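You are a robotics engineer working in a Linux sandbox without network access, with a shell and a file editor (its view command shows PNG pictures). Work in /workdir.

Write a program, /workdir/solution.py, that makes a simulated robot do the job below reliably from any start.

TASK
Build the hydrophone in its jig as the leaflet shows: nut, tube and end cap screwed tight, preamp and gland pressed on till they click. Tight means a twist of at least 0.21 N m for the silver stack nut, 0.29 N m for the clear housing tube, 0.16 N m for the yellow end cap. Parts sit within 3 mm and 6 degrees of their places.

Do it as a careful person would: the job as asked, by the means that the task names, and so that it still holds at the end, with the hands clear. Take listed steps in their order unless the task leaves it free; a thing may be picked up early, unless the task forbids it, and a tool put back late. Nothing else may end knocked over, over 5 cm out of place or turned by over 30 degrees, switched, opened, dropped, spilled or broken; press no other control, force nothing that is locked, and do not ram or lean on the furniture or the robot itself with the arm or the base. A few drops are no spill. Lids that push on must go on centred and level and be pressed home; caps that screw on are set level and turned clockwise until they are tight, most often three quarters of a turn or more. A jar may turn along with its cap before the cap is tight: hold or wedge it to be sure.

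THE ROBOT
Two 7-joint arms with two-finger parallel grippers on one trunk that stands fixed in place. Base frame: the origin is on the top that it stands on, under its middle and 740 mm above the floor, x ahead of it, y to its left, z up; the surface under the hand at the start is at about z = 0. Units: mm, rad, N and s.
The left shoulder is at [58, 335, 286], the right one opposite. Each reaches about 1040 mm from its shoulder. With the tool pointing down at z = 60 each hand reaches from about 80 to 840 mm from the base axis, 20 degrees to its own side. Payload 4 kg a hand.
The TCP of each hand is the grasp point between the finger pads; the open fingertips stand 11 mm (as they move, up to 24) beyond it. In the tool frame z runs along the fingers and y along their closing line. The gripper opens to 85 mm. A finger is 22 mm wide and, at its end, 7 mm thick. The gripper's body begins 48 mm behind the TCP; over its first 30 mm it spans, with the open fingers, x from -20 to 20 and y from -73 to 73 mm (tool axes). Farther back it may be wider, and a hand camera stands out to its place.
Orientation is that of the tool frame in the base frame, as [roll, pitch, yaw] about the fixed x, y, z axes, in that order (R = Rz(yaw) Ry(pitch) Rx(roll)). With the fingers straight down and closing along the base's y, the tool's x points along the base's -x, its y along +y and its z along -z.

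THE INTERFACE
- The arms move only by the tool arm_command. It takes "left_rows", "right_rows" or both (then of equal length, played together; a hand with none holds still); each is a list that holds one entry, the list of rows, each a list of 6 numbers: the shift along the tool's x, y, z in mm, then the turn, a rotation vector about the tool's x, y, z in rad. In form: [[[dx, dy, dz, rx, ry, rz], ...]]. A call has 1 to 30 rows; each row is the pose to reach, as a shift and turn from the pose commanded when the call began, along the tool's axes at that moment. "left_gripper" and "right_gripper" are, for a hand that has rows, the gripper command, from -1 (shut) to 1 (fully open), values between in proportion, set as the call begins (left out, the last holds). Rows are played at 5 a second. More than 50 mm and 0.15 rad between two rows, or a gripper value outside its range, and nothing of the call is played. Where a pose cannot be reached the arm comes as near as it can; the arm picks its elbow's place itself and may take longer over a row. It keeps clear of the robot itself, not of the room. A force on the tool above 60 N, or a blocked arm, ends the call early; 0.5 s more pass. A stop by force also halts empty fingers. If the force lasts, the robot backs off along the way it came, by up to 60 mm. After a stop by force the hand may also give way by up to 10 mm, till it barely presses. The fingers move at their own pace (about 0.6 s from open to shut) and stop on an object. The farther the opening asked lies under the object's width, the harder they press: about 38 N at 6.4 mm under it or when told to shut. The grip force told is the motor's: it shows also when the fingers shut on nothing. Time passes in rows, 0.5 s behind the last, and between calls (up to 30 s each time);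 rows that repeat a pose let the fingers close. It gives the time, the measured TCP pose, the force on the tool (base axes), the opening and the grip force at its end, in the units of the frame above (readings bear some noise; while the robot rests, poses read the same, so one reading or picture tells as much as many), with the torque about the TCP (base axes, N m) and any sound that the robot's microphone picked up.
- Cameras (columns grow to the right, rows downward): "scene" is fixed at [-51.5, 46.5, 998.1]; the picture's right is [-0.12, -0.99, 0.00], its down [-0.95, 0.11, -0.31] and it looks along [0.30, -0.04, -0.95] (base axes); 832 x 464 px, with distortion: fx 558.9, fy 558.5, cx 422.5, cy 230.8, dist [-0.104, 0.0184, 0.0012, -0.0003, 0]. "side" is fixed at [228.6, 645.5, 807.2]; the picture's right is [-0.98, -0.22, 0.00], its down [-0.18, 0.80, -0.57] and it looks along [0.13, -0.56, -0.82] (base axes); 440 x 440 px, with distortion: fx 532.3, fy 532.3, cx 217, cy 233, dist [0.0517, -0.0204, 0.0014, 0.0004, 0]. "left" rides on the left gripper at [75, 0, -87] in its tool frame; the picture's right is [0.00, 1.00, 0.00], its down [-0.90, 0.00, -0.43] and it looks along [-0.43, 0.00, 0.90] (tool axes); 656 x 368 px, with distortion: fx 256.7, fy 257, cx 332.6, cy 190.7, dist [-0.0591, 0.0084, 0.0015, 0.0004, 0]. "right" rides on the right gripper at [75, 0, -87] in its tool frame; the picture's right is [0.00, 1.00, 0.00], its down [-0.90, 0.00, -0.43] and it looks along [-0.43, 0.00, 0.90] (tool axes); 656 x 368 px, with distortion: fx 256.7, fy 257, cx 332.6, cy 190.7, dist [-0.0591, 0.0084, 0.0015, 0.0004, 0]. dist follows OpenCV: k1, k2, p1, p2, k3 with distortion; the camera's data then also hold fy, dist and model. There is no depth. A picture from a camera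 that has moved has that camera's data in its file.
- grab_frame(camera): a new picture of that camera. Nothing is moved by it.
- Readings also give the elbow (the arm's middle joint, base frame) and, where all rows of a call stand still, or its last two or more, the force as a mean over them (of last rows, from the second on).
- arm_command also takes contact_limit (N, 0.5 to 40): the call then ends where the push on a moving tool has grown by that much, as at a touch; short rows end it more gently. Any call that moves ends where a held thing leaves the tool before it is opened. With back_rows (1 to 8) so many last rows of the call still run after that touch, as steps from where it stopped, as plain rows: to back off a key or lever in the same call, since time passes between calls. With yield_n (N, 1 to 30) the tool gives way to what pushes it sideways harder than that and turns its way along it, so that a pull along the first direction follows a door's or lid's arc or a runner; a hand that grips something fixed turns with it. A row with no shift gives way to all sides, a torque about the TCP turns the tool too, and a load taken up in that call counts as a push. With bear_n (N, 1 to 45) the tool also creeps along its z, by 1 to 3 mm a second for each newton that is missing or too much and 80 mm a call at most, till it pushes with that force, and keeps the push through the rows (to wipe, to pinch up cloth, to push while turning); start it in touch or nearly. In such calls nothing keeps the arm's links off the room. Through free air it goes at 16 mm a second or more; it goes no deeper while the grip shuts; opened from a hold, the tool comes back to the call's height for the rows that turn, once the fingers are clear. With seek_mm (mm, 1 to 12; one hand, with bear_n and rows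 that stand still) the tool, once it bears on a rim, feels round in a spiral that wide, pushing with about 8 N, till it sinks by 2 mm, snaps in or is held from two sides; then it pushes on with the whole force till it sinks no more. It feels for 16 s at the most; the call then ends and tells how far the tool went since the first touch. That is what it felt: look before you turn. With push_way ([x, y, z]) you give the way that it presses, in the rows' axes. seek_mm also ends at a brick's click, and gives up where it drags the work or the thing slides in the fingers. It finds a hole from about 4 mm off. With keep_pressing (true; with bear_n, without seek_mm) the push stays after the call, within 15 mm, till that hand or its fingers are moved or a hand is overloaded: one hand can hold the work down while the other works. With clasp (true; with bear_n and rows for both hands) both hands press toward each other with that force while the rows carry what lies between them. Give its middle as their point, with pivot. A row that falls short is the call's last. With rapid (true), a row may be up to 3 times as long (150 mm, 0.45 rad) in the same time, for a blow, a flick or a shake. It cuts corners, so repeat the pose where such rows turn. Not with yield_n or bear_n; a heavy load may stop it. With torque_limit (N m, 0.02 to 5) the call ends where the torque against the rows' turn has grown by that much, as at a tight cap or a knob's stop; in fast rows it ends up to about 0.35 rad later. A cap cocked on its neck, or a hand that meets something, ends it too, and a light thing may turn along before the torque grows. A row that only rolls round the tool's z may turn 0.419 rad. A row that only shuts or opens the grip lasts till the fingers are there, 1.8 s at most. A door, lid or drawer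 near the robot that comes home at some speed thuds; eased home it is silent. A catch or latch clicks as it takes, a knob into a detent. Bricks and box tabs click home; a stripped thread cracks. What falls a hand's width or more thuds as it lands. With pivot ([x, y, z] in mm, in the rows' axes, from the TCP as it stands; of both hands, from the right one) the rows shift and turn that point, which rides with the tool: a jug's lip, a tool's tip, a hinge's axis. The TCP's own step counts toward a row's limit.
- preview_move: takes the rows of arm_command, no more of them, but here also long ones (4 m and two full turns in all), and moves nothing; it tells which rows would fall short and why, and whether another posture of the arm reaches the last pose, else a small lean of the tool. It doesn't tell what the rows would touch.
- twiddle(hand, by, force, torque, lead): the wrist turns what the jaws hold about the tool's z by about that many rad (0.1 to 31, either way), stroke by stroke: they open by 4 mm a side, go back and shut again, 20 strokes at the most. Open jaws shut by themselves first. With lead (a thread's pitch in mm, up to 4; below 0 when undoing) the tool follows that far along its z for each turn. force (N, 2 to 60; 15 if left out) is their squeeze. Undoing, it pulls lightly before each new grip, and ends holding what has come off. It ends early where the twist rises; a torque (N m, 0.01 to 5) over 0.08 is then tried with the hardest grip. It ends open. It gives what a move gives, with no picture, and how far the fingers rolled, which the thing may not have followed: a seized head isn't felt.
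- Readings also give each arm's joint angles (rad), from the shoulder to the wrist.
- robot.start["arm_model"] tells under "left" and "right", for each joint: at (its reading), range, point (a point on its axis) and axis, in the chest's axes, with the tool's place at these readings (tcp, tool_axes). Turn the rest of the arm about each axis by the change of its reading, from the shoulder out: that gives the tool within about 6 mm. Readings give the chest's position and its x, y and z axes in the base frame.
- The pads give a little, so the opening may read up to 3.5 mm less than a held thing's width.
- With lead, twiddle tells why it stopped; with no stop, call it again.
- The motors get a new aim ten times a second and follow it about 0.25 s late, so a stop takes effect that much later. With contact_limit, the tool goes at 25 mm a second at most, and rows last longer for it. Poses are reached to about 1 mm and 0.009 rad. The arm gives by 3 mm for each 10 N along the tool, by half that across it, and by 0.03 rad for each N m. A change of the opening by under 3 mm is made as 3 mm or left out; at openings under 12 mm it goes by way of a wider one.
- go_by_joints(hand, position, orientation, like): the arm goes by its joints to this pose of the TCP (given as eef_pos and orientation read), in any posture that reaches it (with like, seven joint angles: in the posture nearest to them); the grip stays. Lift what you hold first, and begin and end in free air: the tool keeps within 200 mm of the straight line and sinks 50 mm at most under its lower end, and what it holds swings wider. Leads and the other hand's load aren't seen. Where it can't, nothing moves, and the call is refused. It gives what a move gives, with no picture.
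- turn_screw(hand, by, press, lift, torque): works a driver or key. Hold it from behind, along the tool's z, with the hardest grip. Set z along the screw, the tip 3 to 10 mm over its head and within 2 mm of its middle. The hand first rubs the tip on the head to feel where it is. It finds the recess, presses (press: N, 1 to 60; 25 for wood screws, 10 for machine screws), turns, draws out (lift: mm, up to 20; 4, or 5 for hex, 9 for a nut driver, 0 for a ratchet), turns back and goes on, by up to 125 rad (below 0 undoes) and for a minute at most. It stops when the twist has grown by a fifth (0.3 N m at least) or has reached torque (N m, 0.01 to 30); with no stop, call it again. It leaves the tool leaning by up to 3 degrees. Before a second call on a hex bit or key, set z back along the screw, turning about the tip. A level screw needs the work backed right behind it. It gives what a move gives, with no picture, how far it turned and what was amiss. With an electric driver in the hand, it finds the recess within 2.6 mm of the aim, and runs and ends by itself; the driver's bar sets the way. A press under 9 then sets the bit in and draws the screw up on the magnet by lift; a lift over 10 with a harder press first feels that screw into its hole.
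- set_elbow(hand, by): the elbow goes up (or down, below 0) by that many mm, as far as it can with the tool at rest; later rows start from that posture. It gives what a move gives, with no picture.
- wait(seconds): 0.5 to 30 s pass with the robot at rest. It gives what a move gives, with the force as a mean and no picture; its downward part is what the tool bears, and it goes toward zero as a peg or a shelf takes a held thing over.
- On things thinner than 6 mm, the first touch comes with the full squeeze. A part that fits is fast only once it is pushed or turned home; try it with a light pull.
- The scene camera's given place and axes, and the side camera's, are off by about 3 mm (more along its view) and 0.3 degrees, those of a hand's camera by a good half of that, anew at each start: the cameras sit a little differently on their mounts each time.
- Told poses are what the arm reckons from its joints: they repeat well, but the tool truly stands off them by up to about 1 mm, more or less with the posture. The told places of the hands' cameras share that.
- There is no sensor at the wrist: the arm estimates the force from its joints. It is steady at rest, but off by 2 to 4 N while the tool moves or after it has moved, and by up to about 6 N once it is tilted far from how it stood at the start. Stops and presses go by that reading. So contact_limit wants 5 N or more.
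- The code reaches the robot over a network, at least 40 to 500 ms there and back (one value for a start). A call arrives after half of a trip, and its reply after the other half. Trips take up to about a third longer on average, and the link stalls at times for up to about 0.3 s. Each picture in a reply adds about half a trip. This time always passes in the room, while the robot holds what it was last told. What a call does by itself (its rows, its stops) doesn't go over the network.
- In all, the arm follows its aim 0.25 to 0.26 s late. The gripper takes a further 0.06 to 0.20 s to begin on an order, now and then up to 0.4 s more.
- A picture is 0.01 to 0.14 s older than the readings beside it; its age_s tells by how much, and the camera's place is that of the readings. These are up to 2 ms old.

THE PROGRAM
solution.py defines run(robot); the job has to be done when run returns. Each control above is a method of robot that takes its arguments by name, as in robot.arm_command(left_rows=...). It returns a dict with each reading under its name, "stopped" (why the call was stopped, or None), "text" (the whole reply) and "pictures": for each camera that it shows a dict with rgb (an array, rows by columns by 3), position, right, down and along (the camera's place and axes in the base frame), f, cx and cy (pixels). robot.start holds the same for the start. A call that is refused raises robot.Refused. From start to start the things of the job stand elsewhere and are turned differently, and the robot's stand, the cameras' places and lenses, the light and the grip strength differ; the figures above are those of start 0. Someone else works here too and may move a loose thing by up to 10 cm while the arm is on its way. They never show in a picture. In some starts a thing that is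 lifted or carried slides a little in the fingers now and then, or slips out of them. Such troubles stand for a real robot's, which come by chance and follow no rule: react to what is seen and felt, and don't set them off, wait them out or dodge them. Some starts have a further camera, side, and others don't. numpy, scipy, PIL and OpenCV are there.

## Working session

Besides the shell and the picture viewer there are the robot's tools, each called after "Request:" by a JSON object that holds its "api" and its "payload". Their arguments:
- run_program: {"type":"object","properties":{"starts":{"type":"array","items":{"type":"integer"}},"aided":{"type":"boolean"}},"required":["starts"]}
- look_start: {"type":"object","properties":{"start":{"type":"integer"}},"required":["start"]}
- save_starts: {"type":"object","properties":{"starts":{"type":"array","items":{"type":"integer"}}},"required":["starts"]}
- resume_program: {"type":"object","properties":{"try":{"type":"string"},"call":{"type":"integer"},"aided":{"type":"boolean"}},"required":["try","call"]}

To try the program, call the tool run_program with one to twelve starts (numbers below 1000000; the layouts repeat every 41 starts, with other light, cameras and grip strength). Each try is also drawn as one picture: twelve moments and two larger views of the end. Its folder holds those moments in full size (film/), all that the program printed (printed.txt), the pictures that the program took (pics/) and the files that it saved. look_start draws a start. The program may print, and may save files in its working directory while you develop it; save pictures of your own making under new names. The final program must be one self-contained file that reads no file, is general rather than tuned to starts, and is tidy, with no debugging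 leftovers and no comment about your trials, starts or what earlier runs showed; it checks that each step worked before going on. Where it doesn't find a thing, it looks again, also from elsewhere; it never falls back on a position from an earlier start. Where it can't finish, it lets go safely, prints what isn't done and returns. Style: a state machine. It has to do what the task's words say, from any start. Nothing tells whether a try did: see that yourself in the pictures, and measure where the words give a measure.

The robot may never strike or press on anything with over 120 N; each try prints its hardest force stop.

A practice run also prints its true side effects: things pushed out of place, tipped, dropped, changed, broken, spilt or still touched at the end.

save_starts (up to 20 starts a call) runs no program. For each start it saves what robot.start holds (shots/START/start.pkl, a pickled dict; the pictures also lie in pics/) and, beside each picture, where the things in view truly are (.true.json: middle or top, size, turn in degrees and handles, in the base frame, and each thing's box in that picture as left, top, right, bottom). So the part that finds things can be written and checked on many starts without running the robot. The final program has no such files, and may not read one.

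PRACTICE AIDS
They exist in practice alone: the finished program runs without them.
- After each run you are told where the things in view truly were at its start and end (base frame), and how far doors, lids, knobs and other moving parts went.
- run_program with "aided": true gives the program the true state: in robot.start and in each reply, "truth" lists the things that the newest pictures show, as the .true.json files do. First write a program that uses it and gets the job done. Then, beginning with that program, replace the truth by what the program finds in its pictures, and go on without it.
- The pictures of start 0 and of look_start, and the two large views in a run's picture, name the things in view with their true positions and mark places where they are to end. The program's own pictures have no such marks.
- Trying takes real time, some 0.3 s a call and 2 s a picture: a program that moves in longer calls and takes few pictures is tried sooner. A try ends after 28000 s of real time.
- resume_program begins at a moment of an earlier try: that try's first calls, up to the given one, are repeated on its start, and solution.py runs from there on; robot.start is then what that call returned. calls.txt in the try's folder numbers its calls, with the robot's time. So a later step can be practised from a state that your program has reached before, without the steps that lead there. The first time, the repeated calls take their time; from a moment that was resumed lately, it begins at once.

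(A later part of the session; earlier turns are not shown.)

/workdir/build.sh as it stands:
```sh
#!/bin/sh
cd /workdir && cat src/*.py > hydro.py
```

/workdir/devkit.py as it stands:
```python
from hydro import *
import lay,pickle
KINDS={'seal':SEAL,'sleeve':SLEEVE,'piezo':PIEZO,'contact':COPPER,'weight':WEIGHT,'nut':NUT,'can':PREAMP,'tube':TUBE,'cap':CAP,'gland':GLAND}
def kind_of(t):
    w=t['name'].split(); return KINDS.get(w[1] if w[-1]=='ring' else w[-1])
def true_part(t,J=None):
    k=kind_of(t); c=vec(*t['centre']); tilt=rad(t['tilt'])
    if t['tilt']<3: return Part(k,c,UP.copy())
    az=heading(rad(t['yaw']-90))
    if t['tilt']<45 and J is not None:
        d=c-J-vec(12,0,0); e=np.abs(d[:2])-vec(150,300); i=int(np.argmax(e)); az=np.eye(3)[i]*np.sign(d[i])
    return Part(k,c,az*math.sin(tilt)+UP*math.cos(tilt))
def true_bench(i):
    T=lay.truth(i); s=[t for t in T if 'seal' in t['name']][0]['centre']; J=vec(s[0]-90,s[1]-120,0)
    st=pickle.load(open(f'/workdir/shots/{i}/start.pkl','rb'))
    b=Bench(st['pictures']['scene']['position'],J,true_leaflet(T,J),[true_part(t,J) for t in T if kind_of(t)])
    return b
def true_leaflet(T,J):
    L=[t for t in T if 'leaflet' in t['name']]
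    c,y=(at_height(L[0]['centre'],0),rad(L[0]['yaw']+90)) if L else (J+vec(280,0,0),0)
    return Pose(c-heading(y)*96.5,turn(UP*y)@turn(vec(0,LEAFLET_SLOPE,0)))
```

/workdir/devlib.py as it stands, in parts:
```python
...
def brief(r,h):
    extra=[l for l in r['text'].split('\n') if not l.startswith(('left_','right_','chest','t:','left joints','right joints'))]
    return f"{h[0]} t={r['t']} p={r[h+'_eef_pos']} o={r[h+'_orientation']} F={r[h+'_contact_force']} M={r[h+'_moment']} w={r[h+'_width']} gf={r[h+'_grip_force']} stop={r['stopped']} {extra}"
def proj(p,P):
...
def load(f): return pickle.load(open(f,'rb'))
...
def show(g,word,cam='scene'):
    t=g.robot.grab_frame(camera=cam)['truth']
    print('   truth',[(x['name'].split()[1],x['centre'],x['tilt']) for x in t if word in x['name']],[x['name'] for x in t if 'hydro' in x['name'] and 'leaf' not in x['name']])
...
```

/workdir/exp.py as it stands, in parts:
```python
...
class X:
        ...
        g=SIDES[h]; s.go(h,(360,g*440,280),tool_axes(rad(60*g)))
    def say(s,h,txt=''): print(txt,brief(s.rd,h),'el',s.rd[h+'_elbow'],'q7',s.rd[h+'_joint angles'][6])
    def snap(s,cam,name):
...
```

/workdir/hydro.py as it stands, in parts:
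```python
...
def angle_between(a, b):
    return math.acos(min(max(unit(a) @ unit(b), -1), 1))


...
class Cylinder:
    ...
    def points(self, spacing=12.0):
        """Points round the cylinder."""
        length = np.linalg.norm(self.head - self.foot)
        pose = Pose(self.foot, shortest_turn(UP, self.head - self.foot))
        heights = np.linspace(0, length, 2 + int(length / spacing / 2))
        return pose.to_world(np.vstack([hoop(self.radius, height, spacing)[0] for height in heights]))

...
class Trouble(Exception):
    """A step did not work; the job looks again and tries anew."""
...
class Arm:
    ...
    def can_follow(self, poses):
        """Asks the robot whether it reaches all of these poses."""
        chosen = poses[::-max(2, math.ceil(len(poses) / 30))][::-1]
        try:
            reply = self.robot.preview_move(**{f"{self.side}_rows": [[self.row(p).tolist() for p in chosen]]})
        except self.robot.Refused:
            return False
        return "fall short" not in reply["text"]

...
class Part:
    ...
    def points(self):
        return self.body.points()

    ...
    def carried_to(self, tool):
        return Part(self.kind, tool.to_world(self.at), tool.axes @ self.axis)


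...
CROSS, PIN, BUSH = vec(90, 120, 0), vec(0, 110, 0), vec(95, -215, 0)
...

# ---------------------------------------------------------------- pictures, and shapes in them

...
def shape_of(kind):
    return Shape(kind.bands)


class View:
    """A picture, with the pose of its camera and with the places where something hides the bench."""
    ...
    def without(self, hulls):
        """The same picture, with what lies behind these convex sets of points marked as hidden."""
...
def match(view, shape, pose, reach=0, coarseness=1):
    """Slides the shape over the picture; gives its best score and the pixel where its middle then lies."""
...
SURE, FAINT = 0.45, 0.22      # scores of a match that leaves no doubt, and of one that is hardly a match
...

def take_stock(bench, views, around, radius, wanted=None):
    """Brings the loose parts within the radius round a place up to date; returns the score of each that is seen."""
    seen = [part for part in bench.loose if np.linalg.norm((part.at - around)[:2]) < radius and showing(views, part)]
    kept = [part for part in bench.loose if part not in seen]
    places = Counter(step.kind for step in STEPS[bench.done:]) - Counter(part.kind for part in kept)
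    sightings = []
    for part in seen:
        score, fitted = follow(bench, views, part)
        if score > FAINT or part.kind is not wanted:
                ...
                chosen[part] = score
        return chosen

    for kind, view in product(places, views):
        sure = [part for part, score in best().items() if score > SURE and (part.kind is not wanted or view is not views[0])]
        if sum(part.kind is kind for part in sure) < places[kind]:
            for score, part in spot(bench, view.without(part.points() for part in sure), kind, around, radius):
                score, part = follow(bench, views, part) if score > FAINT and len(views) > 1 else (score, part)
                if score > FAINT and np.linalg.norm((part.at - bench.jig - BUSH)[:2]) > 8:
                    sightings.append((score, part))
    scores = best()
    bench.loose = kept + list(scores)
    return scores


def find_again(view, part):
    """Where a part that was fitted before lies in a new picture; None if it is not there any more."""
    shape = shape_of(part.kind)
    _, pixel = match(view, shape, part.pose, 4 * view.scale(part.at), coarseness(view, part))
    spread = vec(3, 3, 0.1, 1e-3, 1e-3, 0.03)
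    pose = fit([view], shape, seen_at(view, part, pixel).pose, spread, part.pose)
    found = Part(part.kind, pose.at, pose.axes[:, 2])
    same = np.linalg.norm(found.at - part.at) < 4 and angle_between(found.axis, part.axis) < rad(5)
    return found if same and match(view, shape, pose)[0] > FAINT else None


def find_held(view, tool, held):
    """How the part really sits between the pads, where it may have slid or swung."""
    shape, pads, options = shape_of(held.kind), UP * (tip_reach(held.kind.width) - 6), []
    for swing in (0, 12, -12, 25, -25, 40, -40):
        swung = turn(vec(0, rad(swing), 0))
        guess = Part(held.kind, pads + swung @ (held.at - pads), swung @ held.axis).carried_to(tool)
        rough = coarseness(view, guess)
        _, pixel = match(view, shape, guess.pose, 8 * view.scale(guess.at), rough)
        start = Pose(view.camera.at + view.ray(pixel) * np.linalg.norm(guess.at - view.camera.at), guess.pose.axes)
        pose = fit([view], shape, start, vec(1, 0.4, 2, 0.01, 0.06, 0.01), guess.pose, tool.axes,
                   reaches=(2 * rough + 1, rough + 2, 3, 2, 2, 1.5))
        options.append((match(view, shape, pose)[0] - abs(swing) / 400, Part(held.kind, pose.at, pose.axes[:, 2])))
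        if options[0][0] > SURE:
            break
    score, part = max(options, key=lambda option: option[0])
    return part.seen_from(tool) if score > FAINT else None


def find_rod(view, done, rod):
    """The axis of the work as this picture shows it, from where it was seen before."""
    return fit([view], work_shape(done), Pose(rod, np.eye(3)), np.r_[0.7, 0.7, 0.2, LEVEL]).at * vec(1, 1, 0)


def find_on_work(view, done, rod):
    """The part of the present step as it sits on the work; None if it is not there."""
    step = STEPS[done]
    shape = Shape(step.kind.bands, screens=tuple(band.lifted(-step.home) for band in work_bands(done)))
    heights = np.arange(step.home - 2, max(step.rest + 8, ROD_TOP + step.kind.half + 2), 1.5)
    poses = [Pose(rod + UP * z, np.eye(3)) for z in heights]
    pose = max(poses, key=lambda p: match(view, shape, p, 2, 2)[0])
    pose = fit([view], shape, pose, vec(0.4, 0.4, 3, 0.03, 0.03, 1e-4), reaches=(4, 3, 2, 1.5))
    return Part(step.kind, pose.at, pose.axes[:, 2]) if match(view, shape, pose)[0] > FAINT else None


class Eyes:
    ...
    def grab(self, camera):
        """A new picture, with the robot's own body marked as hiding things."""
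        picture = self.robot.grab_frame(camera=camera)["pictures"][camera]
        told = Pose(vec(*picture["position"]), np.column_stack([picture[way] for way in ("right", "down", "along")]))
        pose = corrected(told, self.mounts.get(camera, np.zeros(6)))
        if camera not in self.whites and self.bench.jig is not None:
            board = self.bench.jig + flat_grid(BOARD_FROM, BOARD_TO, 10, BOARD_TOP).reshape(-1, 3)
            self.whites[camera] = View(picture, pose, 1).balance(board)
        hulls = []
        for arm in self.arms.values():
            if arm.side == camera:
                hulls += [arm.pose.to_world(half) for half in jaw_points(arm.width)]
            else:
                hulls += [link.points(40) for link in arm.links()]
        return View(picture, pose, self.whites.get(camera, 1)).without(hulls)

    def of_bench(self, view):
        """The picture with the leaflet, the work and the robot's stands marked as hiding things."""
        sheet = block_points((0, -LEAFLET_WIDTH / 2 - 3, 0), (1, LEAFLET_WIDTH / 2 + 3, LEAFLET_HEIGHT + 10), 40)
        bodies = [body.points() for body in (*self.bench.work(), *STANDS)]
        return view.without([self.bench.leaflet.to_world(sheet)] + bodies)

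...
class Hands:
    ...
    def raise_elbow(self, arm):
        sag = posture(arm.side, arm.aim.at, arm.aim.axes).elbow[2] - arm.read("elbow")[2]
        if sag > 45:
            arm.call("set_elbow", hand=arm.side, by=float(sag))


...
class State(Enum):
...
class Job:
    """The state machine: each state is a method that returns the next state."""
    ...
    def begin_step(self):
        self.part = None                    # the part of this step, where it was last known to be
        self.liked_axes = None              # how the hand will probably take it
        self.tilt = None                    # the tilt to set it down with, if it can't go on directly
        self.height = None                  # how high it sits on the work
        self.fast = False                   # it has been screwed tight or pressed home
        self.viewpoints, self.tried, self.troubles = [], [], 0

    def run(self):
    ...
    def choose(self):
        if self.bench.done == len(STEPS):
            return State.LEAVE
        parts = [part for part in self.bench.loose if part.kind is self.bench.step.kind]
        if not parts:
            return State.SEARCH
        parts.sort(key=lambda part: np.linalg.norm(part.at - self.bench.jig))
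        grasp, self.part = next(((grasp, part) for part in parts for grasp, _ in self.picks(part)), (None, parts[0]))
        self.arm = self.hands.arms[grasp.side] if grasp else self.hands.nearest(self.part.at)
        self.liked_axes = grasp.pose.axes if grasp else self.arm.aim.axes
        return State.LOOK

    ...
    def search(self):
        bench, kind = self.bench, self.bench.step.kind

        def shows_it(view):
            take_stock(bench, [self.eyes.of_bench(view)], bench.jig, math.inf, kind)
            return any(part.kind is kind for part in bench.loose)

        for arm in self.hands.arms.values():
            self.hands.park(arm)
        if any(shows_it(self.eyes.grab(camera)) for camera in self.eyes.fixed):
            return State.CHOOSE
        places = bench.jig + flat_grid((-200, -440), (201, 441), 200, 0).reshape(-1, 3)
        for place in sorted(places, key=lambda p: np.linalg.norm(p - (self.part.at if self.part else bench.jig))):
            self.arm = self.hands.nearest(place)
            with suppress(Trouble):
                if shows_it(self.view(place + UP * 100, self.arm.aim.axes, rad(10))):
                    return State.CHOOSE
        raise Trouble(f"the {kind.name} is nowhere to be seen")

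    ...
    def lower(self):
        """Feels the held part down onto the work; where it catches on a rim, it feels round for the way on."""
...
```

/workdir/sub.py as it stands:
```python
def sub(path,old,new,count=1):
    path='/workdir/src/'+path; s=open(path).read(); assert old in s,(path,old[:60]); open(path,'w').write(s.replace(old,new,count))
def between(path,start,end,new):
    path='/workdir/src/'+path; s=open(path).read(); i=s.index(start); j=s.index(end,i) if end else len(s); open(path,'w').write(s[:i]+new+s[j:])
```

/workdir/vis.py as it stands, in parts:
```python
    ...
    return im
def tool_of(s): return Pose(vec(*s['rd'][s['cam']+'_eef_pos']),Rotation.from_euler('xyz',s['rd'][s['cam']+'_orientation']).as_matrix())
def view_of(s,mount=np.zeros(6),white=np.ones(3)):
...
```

View /workdir/v/a.png

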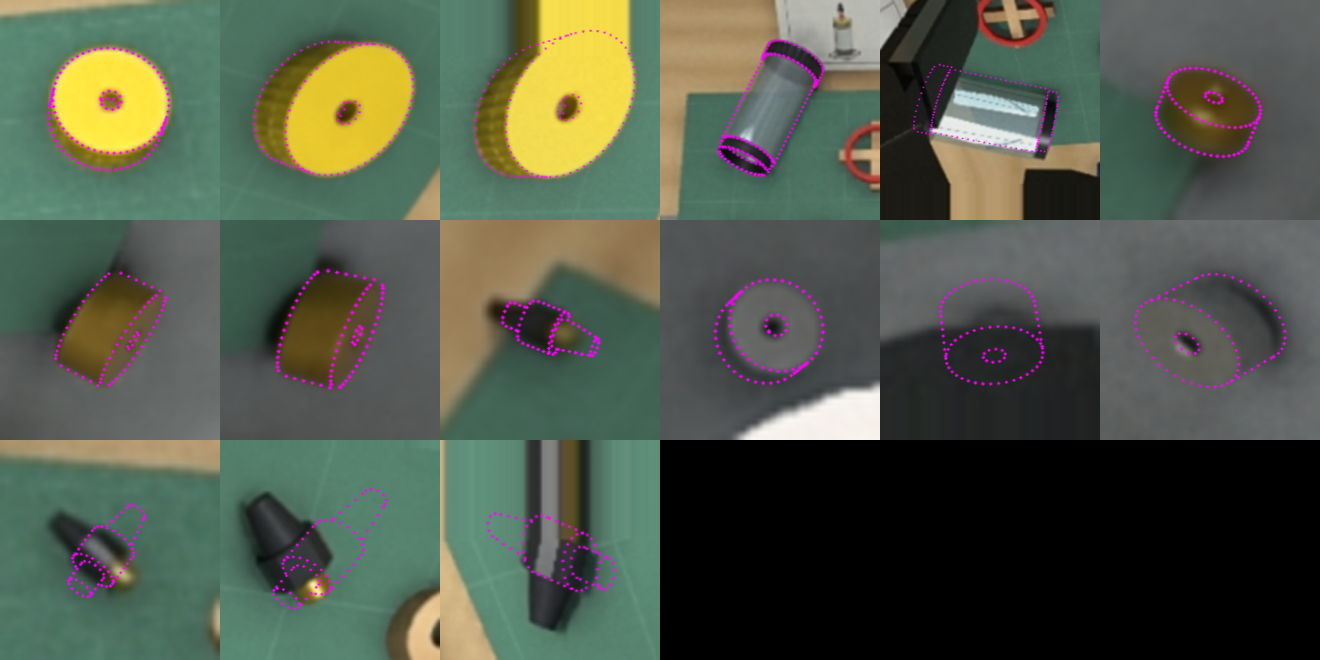

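```bash
cd /workdir && export OMP_NUM_THREADS=1; df -h /workdir | tail -1; python - <<'E'
from sub import *
sub('h_stock.py','''                if score > FAINT and np.linalg.norm((part.at - bench.jig - BUSH)[:2]) > 8:''','''                is_bush = np.linalg.norm((part.at - bench.jig - BUSH)[:2]) < 8 and kind.radius < 25
                if score > FAINT + 0.08 * (kind is not wanted) and not is_bush:''')
sub('j_job.py','''        self.viewpoints, self.tried, self.troubles = [], [], 0
''','''        self.viewpoints, self.tried, self.mistaken, self.troubles = [], [], [], 0
''')
sub('j_job.py','''            take_stock(bench, [self.eyes.of_bench(view)], bench.jig, math.inf, kind)
''','''            view = self.eyes.of_bench(view).without(part.points() for part in self.mistaken)
            take_stock(bench, [view], bench.jig, math.inf, kind)
''')
sub('j_job.py','''        raise Trouble(f"the {kind.name} is nowhere''','''        self.mistaken = []
        raise Trouble(f"the {kind.name} is nowhere''')
sub('j_job.py','''        if not parts:
            raise Trouble(f"the {kind.name} is not where''','''        if not parts:
            self.bench.loose = [part for part in self.bench.loose if part is not self.part]
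            self.mistaken.append(self.part)
            raise Trouble(f"the {kind.name} is not where''')
E
./build.sh; cat > harness.py <<'E'
"""dev only: runs hydro.Job with logging"""
import os
os.environ['OMP_NUM_THREADS']=os.environ['OPENBLAS_NUM_THREADS']='1'
import sys,time,pickle,copyreg,traceback,resource
import hydro as H
from hydro import *
from devkit import kind_of,true_part,KINDS
cv2.setNumThreads(1)
np.set_printoptions(suppress=True,linewidth=200)
KN={k.name:k for k in KINDS.values()}
def _kind(n): return KN[n]
copyreg.pickle(Kind,lambda k:(_kind,(k.name,)))
_init=View.__init__
def init(s,picture,camera,white):
    _init(s,picture,camera,white); s.src=(picture,white)
View.__init__=init
def _view(pic,camera,white,clear):
    pic=dict(pic); pic['rgb']=cv2.imdecode(pic.pop('png'),1); v=View(pic,camera,white)
    v.clear=cv2.imdecode(clear,0).astype(np.float32); return v
def red(v):
    pic=dict(v.src[0]); pic['png']=cv2.imencode('.png',pic.pop('rgb'))[1]
    return _view,(pic,v.camera,v.src[1],cv2.imencode('.png',v.clear.astype(np.uint8))[1])
copyreg.pickle(View,red)
def records(run,name=None):
    f=open(f'/workdir/runs/{run}/calls.pkl','rb')
    while True:
        try: head=pickle.load(f); body=pickle.load(f)
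        except EOFError: return
        if name is None or head['name']==name: yield head,(lambda body=body:pickle.loads(body))
class Proxy:
    def __init__(s,robot):
        s.robot=robot; s.start=robot.start; s.Refused=robot.Refused; s.n=0; s.t=robot.start.get('t',0); s.truth=[]; s.log=open('log.txt','w',buffering=1)
    def say(s,*a): print(f'[{s.n} {s.t:.0f}]',*a,file=s.log)
    def __getattr__(s,name):
        def call(**k):
            try: r=getattr(s.robot,name)(**k)
            except s.Refused as e: s.n+=1; s.say('   REFUSED',name,e); raise
            s.n+=1; s.t=r.get('t',s.t)
            if name=='grab_frame': s.truth=r.get('truth') or []
            side=k.get('hand') or ('left' if 'left_rows' in k else 'right')
            extra=[l for l in r['text'].split('\n') if l and not l.startswith(('left_','right_','chest','t:','stops so','picture','truth'))]
            if name in('twiddle','set_elbow') or r.get('stopped') or 'bear_n' in k or 'heard' in r['text']:
                s.say('     ',name,{a:b for a,b in k.items() if a in('bear_n','seek_mm','by')},'p',r.get(side+'_eef_pos'),'F',r.get(side+'_contact_force'),'Mz',r[side+'_moment'][2],'w',r[side+'_width'],'q7',r[side+'_joint angles'][6],'|',' '.join(extra)[:260])
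            if name=='preview_move' and 'fall short' in r['text']: s.say('      preview:',r['text'][:150].replace('\n',' '))
            return r
        return call
def launch(robot,resume=None,stop=None,hook=None):
    P=Proxy(robot); t0=time.time(); out=open('calls.pkl','wb'); states=open('states.pkl','wb')
    def true_of(p):
        c=[t for t in P.truth if kind_of(t) is p.kind]
        if not c: return ''
        t=min(c,key=lambda t:np.linalg.norm(t['centre']-p.at)); return f"true {t['centre']} tilt {t['tilt']} err {(p.at-t['centre']).round(1)}"
    def desc(p): return 'None' if p is None else f'{p.kind.name} {p.at.round(1)} ax {p.axis.round(2)} {true_of(p)}'
    def wrap(name,show):
        f=getattr(H,name)
        def g(*a):
            body=pickle.dumps(a) if name!='take_stock' or len(a[1])<3 else pickle.dumps(None)
            r=f(*a); pickle.dump(dict(name=name,n=P.n,truth=P.truth,done=job.bench.done),out); pickle.dump(body,out); out.flush(); P.say('   ',name,show(a,r)); return r
        setattr(H,name,g)
    def sc(v,p): return '' if p is None else f' sc {match(v,shape_of(p.kind),p.pose)[0]:.2f}'
    wrap('take_stock',lambda a,r:'; '.join((desc(p) if len(a)>4 and p.kind is a[4] and np.linalg.norm(p.at-a[2])<50 else p.kind.name[:5])+f' {s:.2f}' for p,s in r.items()))
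    wrap('find_again',lambda a,r:'None' if r is None else f'shift {(r.at-a[1].at).round(1)} {true_of(r)}'+sc(a[0],r))
    wrap('find_held',lambda a,r:'None' if r is None else f'change {(r.at-a[2].at).round(1)} {math.degrees(angle_between(r.axis,a[2].axis)):.1f}deg {true_of(r.carried_to(a[1]))}'+sc(a[0],r.carried_to(a[1])))
    wrap('find_rod',lambda a,r:f'{r.round(1)} change {(r-a[2]).round(1)}')
    wrap('find_on_work',lambda a,r:desc(r)+sc(a[0],r))
    if 'pictures' not in P.start or 'scene' not in P.start['pictures']:
        P.start=dict(robot.start); P.start.update(robot.wait(seconds=.5)); P.start['pictures']={'scene':{'position':[0,0,900]}}
    job=Job(P); first=State.SURVEY
    if resume:
        f=open(f'/workdir/runs/{resume[0]}/states.pkl','rb')
        while True:
            st=pickle.load(f)
            if st['n']==resume[1]: break
        job.bench.__dict__.update(st['bench']); job.eyes.__dict__.update(st['eyes']); job.__dict__.update(st['job']); job.arm=job.hands.arms[st['side']]
        for s,(aim,op) in st['arms'].items(): job.hands.arms[s].aim,job.hands.arms[s].opening=aim,op
        first=State[st['state']]; P.n=resume[1]
    count=Counter()
    def state(name,f):
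        def g():
            pickle.dump(dict(n=P.n,state=name,bench=job.bench.__dict__,eyes={k:getattr(job.eyes,k) for k in('mounts','whites','fixed')},side=job.arm.side,arms={s:(a.aim,a.opening) for s,a in job.hands.arms.items()},
                job={k:v for k,v in job.__dict__.items() if k not in('bench','hands','eyes','arm') and not callable(v)}),states); states.flush()
            P.say(name,job.bench.done,job.arm.side[0],f'cpu {time.process_time():.0f}'); count[name]+=1
            if stop and stop(job,name): return State.END
            if hook: hook(job,name,P)
            try: return f()
            except Trouble as e: P.say('TROUBLE',e); raise
        return g
    for s in State:
        if s is not State.END: setattr(job,s.name.lower(),state(s.name,getattr(job,s.name.lower())))
    if resume: job.survey=lambda:first
    try: job.run()
    except Exception: print(traceback.format_exc()[-900:]); P.say(traceback.format_exc())
    print(f'sim {P.t:.0f} real {time.time()-t0:.0f} cpu {time.process_time():.0f} MB {resource.getrusage(0).ru_maxrss//1024}')
E
cat > solution.py <<'E'
import sys; sys.path.insert(0,'/workdir')
from harness import launch
def run(robot): launch(robot,stop=lambda job,name: job.bench.done>=4 or job.troubles>=4)
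E
```

```text
/dev/vda        252G  2.2G   79G   3% /
```

Request:
{"api": "run_program", "payload": {"starts": [42,43,44], "aided": true}}

```text
start 42: the program ran to its end; ended at 134 s after 71 calls; force stops 0; side effects: hy seal is still touched; picture: runs/026_start42/film.png
truly, at the start (base frame, mm): red seal ring middle [395.0, 80.0, 20.0], turned -88.0 degrees; blue insulating sleeve middle [255.0, 82.0, 32.0], turned -92.0 degrees; cream piezo ring middle [310.0, 130.0, 21.0], turned -94.0 degrees; copper contact ring middle [235.0, -145.0, 20.0], turned -85.0 degrees; cream piezo ring middle [310.0, 200.0, 21.0], turned -89.0 degrees; copper contact ring middle [235.0, -215.0, 20.0], turned -89.0 degrees; cream piezo ring middle [235.0, 130.0, 21.0], turned -89.0 degrees; copper contact ring middle [310.0, -145.0, 20.0], turned -90.0 degrees; cream piezo ring middle [235.0, 200.0, 21.0], turned -94.0 degrees; brass tail weight middle [310.0, -215.0, 16.0], turned -92.0 degrees; silver stack nut middle [166.0, -241.0, 16.0], turned -61.0 degrees; green preamp can middle [200.0, -293.0, 18.0], turned 91.0 degrees; clear housing tube middle [485.0, 192.0, 33.0], turned -76.0 degrees; yellow end cap middle [370.0, -317.0, 19.0], turned 98.0 degrees; black cable gland middle [427.0, -187.0, 18.0], turned -138.0 degrees; hydrophone leaflet middle [593.0, -60.0, 133.0], turned -92.0 degrees
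truly, at the end (base frame, mm): red seal ring middle [307.0, -41.0, 146.0], turned -88.0 degrees; blue insulating sleeve middle [255.0, 82.0, 32.0], turned -92.0 degrees; cream piezo ring middle [310.0, 130.0, 21.0], turned -94.0 degrees; copper contact ring middle [235.0, -145.0, 20.0], turned -85.0 degrees; cream piezo ring middle [310.0, 200.0, 21.0], turned -89.0 degrees; copper contact ring middle [235.0, -215.0, 20.0], turned -89.0 degrees; cream piezo ring middle [235.0, 130.0, 21.0], turned -89.0 degrees; copper contact ring middle [310.0, -145.0, 20.0], turned -90.0 degrees; cream piezo ring middle [235.0, 200.0, 21.0], turned -94.0 degrees; brass tail weight middle [310.0, -215.0, 16.0], turned -92.0 degrees; silver stack nut middle [166.0, -241.0, 16.0], turned -61.0 degrees; green preamp can middle [200.0, -293.0, 18.0], turned 91.0 degrees; clear housing tube middle [485.0, 192.0, 33.0], turned -76.0 degrees; yellow end cap middle [370.0, -317.0, 19.0], turned 98.0 degrees; black cable gland middle [427.0, -187.0, 18.0], turned -138.0 degrees; hydrophone foot middle [305.0, -40.0, 66.0], turned -90.0 degrees
FIT: the seal ring is not in the hand as it was taken
STAGE: there is no way on with the seal ring
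STAGE: there is no way on with the seal ring
STAGE: there is no way on with the seal ring
Not done: seal ring, sleeve, piezo ring, contact ring, piezo ring, contact ring, piezo ring, contact ring, piezo ring, tail weight, stack nut, preamp, housing tube, end cap, cable gland.
sim 134 real 94 cpu 33 MB 336

start 43: the program ran to its end; ended at 284 s after 164 calls; force stops 0; side effects: none; picture: runs/026_start43/film.png
truly, at the start (base frame, mm): red seal ring middle [445.0, 130.0, 20.0], turned -88.0 degrees; blue insulating sleeve middle [319.0, 339.0, 23.0], turned -160.0 degrees; cream piezo ring middle [360.0, 180.0, 21.0], turned -94.0 degrees; copper contact ring middle [285.0, -95.0, 20.0], turned -85.0 degrees; cream piezo ring middle [360.0, 250.0, 21.0], turned -89.0 degrees; copper contact ring middle [285.0, -165.0, 20.0], turned -89.0 degrees; cream piezo ring middle [285.0, 180.0, 21.0], turned -89.0 degrees; copper contact ring middle [360.0, -95.0, 20.0], turned -90.0 degrees; cream piezo ring middle [285.0, 250.0, 21.0], turned -94.0 degrees; brass tail weight middle [360.0, -225.0, 16.0], turned 31.0 degrees; silver stack nut middle [147.0, -221.0, 7.0], turned -43.0 degrees; green preamp can middle [293.0, -287.0, 18.0], turned -76.0 degrees; clear housing tube middle [456.0, 318.0, 35.0], turned 57.0 degrees; yellow end cap middle [450.0, -110.0, 19.0], turned -85.0 degrees; black cable gland middle [431.0, -266.0, 19.0], turned 137.0 degrees; hydrophone leaflet middle [646.0, -14.0, 133.0], turned -90.0 degrees
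truly, at the end (base frame, mm): red seal ring middle [355.0, 10.0, 22.0], turned -89.0 degrees; blue insulating sleeve middle [355.0, 11.0, 57.0], turned -158.0 degrees; cream piezo ring middle [355.0, 10.0, 38.0], turned -97.0 degrees; copper contact ring middle [285.0, -95.0, 20.0], turned -85.0 degrees; cream piezo ring middle [360.0, 250.0, 21.0], turned -89.0 degrees; copper contact ring middle [285.0, -165.0, 20.0], turned -89.0 degrees; cream piezo ring middle [285.0, 180.0, 21.0], turned -89.0 degrees; copper contact ring middle [355.0, 11.0, 45.0], turned -75.0 degrees; cream piezo ring middle [285.0, 250.0, 21.0], turned -94.0 degrees; brass tail weight middle [360.0, -225.0, 16.0], turned 31.0 degrees; silver stack nut middle [147.0, -221.0, 7.0], turned -43.0 degrees; green preamp can middle [293.0, -287.0, 18.0], turned -76.0 degrees; clear housing tube middle [459.0, 316.0, 34.0], turned 13.0 degrees; yellow end cap middle [450.0, -110.0, 19.0], turned -85.0 degrees; black cable gland middle [425.0, -272.0, 19.0], turned -136.0 degrees; hydrophone foot middle [355.0, 10.0, 66.0], turned -90.0 degrees
CHECK: the seal ring sits -2.6 mm high
Not done: piezo ring, contact ring, piezo ring, contact ring, piezo ring, tail weight, stack nut, preamp, housing tube, end cap, cable gland.
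sim 284 real 175 cpu 42 MB 331

start 44: the program ran to its end; ended at 144 s after 72 calls; force stops 0; side effects: hy seal is still touched; picture: runs/026_start44/film.png
truly, at the start (base frame, mm): red seal ring middle [395.0, 80.0, 20.0], turned -88.0 degrees; blue insulating sleeve middle [168.0, 185.0, 32.0], turned 143.0 degrees; cream piezo ring middle [310.0, 130.0, 21.0], turned -94.0 degrees; copper contact ring middle [235.0, -145.0, 20.0], turned -85.0 degrees; cream piezo ring middle [310.0, 200.0, 21.0], turned -89.0 degrees; copper contact ring middle [235.0, -215.0, 20.0], turned -89.0 degrees; cream piezo ring middle [235.0, 130.0, 21.0], turned -89.0 degrees; copper contact ring middle [310.0, -145.0, 20.0], turned -90.0 degrees; cream piezo ring middle [235.0, 200.0, 21.0], turned -94.0 degrees; brass tail weight middle [272.0, -302.0, 16.0], turned -117.0 degrees; silver stack nut middle [184.0, -254.0, 16.0], turned 86.0 degrees; green preamp can middle [323.0, -402.0, 9.0], turned 94.0 degrees; clear housing tube middle [373.0, 290.0, 32.0], turned 62.0 degrees; yellow end cap middle [425.0, -82.0, 19.0], turned 16.0 degrees; black cable gland middle [424.0, -185.0, 19.0], turned 56.0 degrees; hydrophone leaflet middle [588.0, -13.0, 133.0], turned -89.0 degrees
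truly, at the end (base frame, mm): red seal ring middle [305.0, -41.0, 147.0], turned -105.0 degrees; blue insulating sleeve middle [168.0, 185.0, 32.0], turned 143.0 degrees; cream piezo ring middle [310.0, 130.0, 21.0], turned -94.0 degrees; copper contact ring middle [235.0, -145.0, 20.0], turned -85.0 degrees; cream piezo ring middle [310.0, 200.0, 21.0], turned -89.0 degrees; copper contact ring middle [235.0, -215.0, 20.0], turned -89.0 degrees; cream piezo ring middle [235.0, 130.0, 21.0], turned -89.0 degrees; copper contact ring middle [310.0, -145.0, 20.0], turned -90.0 degrees; cream piezo ring middle [235.0, 200.0, 21.0], turned -94.0 degrees; brass tail weight middle [272.0, -302.0, 16.0], turned -117.0 degrees; silver stack nut middle [184.0, -254.0, 16.0], turned 86.0 degrees; green preamp can middle [323.0, -402.0, 9.0], turned 94.0 degrees; clear housing tube middle [373.0, 290.0, 32.0], turned 63.0 degrees; yellow end cap middle [425.0, -82.0, 19.0], turned 16.0 degrees; black cable gland middle [417.0, -180.0, 19.0], turned 141.0 degrees; hydrophone foot middle [305.0, -40.0, 66.0], turned -90.0 degrees
FIT: the seal ring is not in the hand as it was taken
STAGE: there is no way on with the seal ring
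STAGE: there is no way on with the seal ring
STAGE: there is no way on with the seal ring
Not done: seal ring, sleeve, piezo ring, contact ring, piezo ring, contact ring, piezo ring, contact ring, piezo ring, tail weight, stack nut, preamp, housing tube, end cap, cable gland.
sim 144 real 95 cpu 32 MB 326
```

```bash
cd /workdir && cut -c1-330 runs/026_start43/log.txt; tail -n 14 runs/026_start42/log.txt | cut -c1-250; grep -c . runs/026_start43/calls.txt
```

```text
[0 0] SURVEY 0 l cpu 1
[15 37]       set_elbow {'by': 46.49248573111288} p [352.0, 8.0, 174.9] F [-0.1, -0.2, 1.0] Mz -0.05 w 85.3 q7 -0.972 | 
[22 46]       set_elbow {'by': 67.67044336375011} p [352.0, 8.2, 175.1] F [-0.6, 0.1, 1.0] Mz -0.05 w 85.3 q7 2.138 | 
[26 50]     take_stock conta 0.75; conta 0.69; conta 0.69; piezo 0.67; stack 0.66; end c 0.66; piezo 0.65; tail  0.63; piezo 0.58; piezo 0.51; seal  0.48; pream 0.35; housi 0.34; sleev 0.31
[26 50]     take_stock end c 0.76; tail  0.64; seal  0.64; conta 0.56; conta 0.55; piezo 0.51; pream 0.50; sleev 0.49; piezo 0.49; piezo 0.49; piezo 0.48; conta 0.47; housi 0.29
[27 50]       preview: left hand would fall short: row 13 (row 13: joint 6, 7 at its end (1 is at the shoulder); short by 4.0 mm and 0.489 rad; another posture of the arm re
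[28 50]       preview: left hand would fall short: row 13 (row 13: joint 6, 7 at its end (1 is at the shoulder); short by 2.0 mm and 0.506 rad; another posture of the arm re
[29 50]       preview: left hand would fall short: row 16 (row 16: joint 6, 7 at its end (1 is at the shoulder); short by 2.0 mm and 0.506 rad; another posture of the arm re
[43 91]       set_elbow {'by': 95.65487396969297} p [354.4, 10.8, 174.4] F [-0.3, 0.4, -0.2] Mz -0.04 w 85.3 q7 0.545 | 
[50 98]     take_stock end c 0.74; tail  0.67; seal  0.64; sleev 0.58; conta 0.56; conta 0.55; pream 0.53; piezo 0.52; piezo 0.49; piezo 0.49; piezo 0.48; conta 0.44; cable 0.34; housi 0.30
[50 98] CHOOSE 0 r cpu 30
[50 98] LOOK 0 l cpu 30
[51 98]       preview: right hand would fall short: row 13 (row 13: joint 6, 7 at its end (1 is at the shoulder); short by 2.0 mm and 0.506 rad; another posture of the arm r
[52 98]       preview: right hand would fall short: row 13 (row 13: joint 6, 7 at its end (1 is at the shoulder); short by 2.0 mm and 0.506 rad; another posture of the arm r
[53 98]       preview: right hand would fall short: row 16 (row 16: joint 6, 7 at its end (1 is at the shoulder); short by 2.0 mm and 0.506 rad; another posture of the arm r
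[61 125]     take_stock seal ring [444.2 131.1  19.5] ax [0. 0. 1.] true [445.0, 130.0, 20.0] tilt 0 err [-0.8  1.1 -0.5] 0.69; piezo 0.51
[61 125] PICK 0 l cpu 31
[65 128]     find_again shift [ 0.2  0.  -0. ] true [445.0, 130.0, 20.0] tilt 0 err [-0.5  1.1 -0.5] sc 0.57
[69 138] FIT 0 l cpu 32
[72 140]     find_held change [-0.8 -0.  -1.7] 0.3deg true [353.0, 10.0, 139.0] tilt 2 err [1.6 1.3 0.1] sc 0.29
[72 140]     find_rod [354.9  11.3  -0. ] change [ 0.2  0.2 -0. ]
[75 153]       arm_command {} p [340.4, 33.9, 59.6] F [-0.5, 2.2, 2.2] Mz 0.06 w 6.5 q7 -1.121 | left joints allow a turn about the tool's z of: [5.411, -2.618] stopped in row 22 (left hand): the force on the tool changed by as much as was asked; the commanded pose now lies on the row's line, as far along as the tool got
[77 156] CHECK 0 l cpu 33
[80 159]     find_on_work seal ring [354.7  10.9  19.9] ax [ 0. -0.  1.] true [355.0, 10.0, 22.0] tilt 0 err [-0.3  0.9 -2.1] sc 0.21
[80 159] TROUBLE the seal ring sits -2.6 mm high
[80 159] RECOVER 0 l cpu 33
[80 159] CHECK 0 l cpu 33
[83 165]       set_elbow {'by': 53.360774837350164} p [378.3, -79.7, 133.8] F [-0.2, 2.0, 2.0] Mz -0.13 w 85.3 q7 0.168 | 
[84 165]     find_on_work seal ring [355.1  11.1  20.7] ax [-0. -0.  1.] true [355.0, 10.0, 22.0] tilt 0 err [ 0.1  1.1 -1.3] sc 0.26
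[84 165] CHOOSE 1 l cpu 33
[84 165] LOOK 1 l cpu 33
[90 172]     take_stock sleeve [317.4 339.   22.1] ax [0. 0. 1.] true [319.0, 339.0, 23.0] tilt 0 err [-1.6  0.  -0.9] 0.67; piezo 0.52
[90 172] PICK 1 l cpu 34
[94 174]     find_again shift [ 0.1 -0.2 -0. ] true [319.0, 339.0, 23.0] tilt 0 err [-1.4 -0.2 -0.9] sc 0.60
[98 182] FIT 1 l cpu 35
[101 186]     find_held change [-0.3  0.  -0.2] 0.6deg true [355.0, 11.0, 157.0] tilt 0 err [0.4 0.1 0. ] sc 0.28
[101 186]     find_rod [354.5  10.5  -0. ] change [-0.2 -0.5 -0. ]
[104 199]       arm_command {} p [354.8, 10.2, 86.0] F [-0.4, 0.9, 0.9] Mz 0.04 w 11.9 q7 0.885 | left joints allow a turn about the tool's z of: [2.793, -5.411] stopped in row 24 (left hand): the force on the tool changed by as much as was asked; the commanded pose now lies on the row's line, as far along as the tool got
[106 202] CHECK 1 l cpu 35
[109 204]     find_on_work sleeve [355.2  10.8  56.2] ax [-0.01 -0.01  1.  ] true [355.0, 10.0, 57.0] tilt 0 err [ 0.2  0.8 -0.8] sc 0.42
[109 204] CHOOSE 2 l cpu 35
[109 204] LOOK 2 l cpu 35
[115 209]     take_stock piezo 0.56; piezo 0.51; piezo 0.48; piezo ring [359.1 180.6  20.8] ax [0. 0. 1.] true [360.0, 180.0, 21.0] tilt 0 err [-0.9  0.6 -0.2] 0.42
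[115 209] PICK 2 l cpu 38
[119 212]     find_again shift [ 0.2  0.1 -0. ] true [360.0, 180.0, 21.0] tilt 0 err [-0.7  0.7 -0.2] sc 0.67
[123 221] FIT 2 l cpu 38
[126 223]     find_held change [-0.5  0.   0.4] 0.9deg true [355.0, 10.0, 139.0] tilt 1 err [ 0.6  0.5 -0.5] sc 0.32
[126 223]     find_rod [354.8  10.8  -0. ] change [ 0.1 -0.3 -0. ]
[131 237] CHECK 2 l cpu 38
[134 238]     find_on_work piezo ring [354.9  10.9  37.4] ax [-0.   -0.01  1.  ] true [355.0, 10.0, 38.0] tilt 0 err [-0.1  0.9 -0.6] sc 0.37
[134 238] CHOOSE 3 l cpu 39
[134 238] LOOK 3 r cpu 39
[135 238]       preview: left hand would fall short: row 16, 17, 18 (row 16: joint 6, 7 at its end (1 is at the shoulder); short by 5.0 mm and 0.681 rad; another posture of th
[136 238]       preview: left hand would fall short: row 16, 17, 18 (row 16: joint 6, 7 at its end (1 is at the shoulder); short by 5.0 mm and 0.838 rad; another posture of th
[137 238]       preview: left hand would fall short: row 18, 19, 20 (row 18: joint 6, 7 at its end (1 is at the shoulder); short by 5.0 mm and 0.733 rad; another posture of th
[145 254]     take_stock end c 0.73; conta 0.63; conta 0.44; contact ring [359.5 -95.4  19.4] ax [0. 0. 1.] true [360.0, -95.0, 20.0] tilt 0 err [-0.5 -0.4 -0.6] 0.40
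[145 254] PICK 3 r cpu 41
[149 257]     find_again shift [ 0.2  0.1 -0. ] true [360.0, -95.0, 20.0] tilt 0 err [-0.3 -0.2 -0.6] sc 0.69
[153 265] FIT 3 r cpu 41
[156 267]     find_held change [-0.6  0.3 -0.4] 1.0deg true [355.0, 12.0, 137.0] tilt 1 err [-1.  -0.3  0.4] sc 0.52
[156 267]     find_rod [354.9   9.3  -0. ] change [ 0.1 -0.3 -0. ]
[161 280] CHECK 3 r cpu 41
[164 284]     find_on_work contact ring [354.8  10.   45.6] ax [-0.01 -0.    1.  ] true [355.0, 11.0, 45.0] tilt 0 err [-0.2 -1.   0.6] sc 0.27
[164 284] CHOOSE 4 r cpu 42
[60 115]     find_again shift [-0.4  0.4 -0. ] true [395.0, 80.0, 20.0] tilt 0 err [-0.3  0.5 -0.4] sc 0.58
[64 124] FIT 0 r cpu 29
[67 127]     find_held None
[67 127] TROUBLE the seal ring is not in the hand as it was taken
[67 127] RECOVER 0 r cpu 29
[69 129] STAGE 0 r cpu 29
[69 129] TROUBLE there is no way on with the seal ring
[69 129] RECOVER 0 r cpu 30
[70 131] STAGE 0 r cpu 30
[70 131] TROUBLE there is no way on with the seal ring
[70 131] RECOVER 0 r cpu 31
[71 134] STAGE 0 r cpu 31
[71 134] TROUBLE there is no way on with the seal ring
[71 134] RECOVER 0 r cpu 33
164
```

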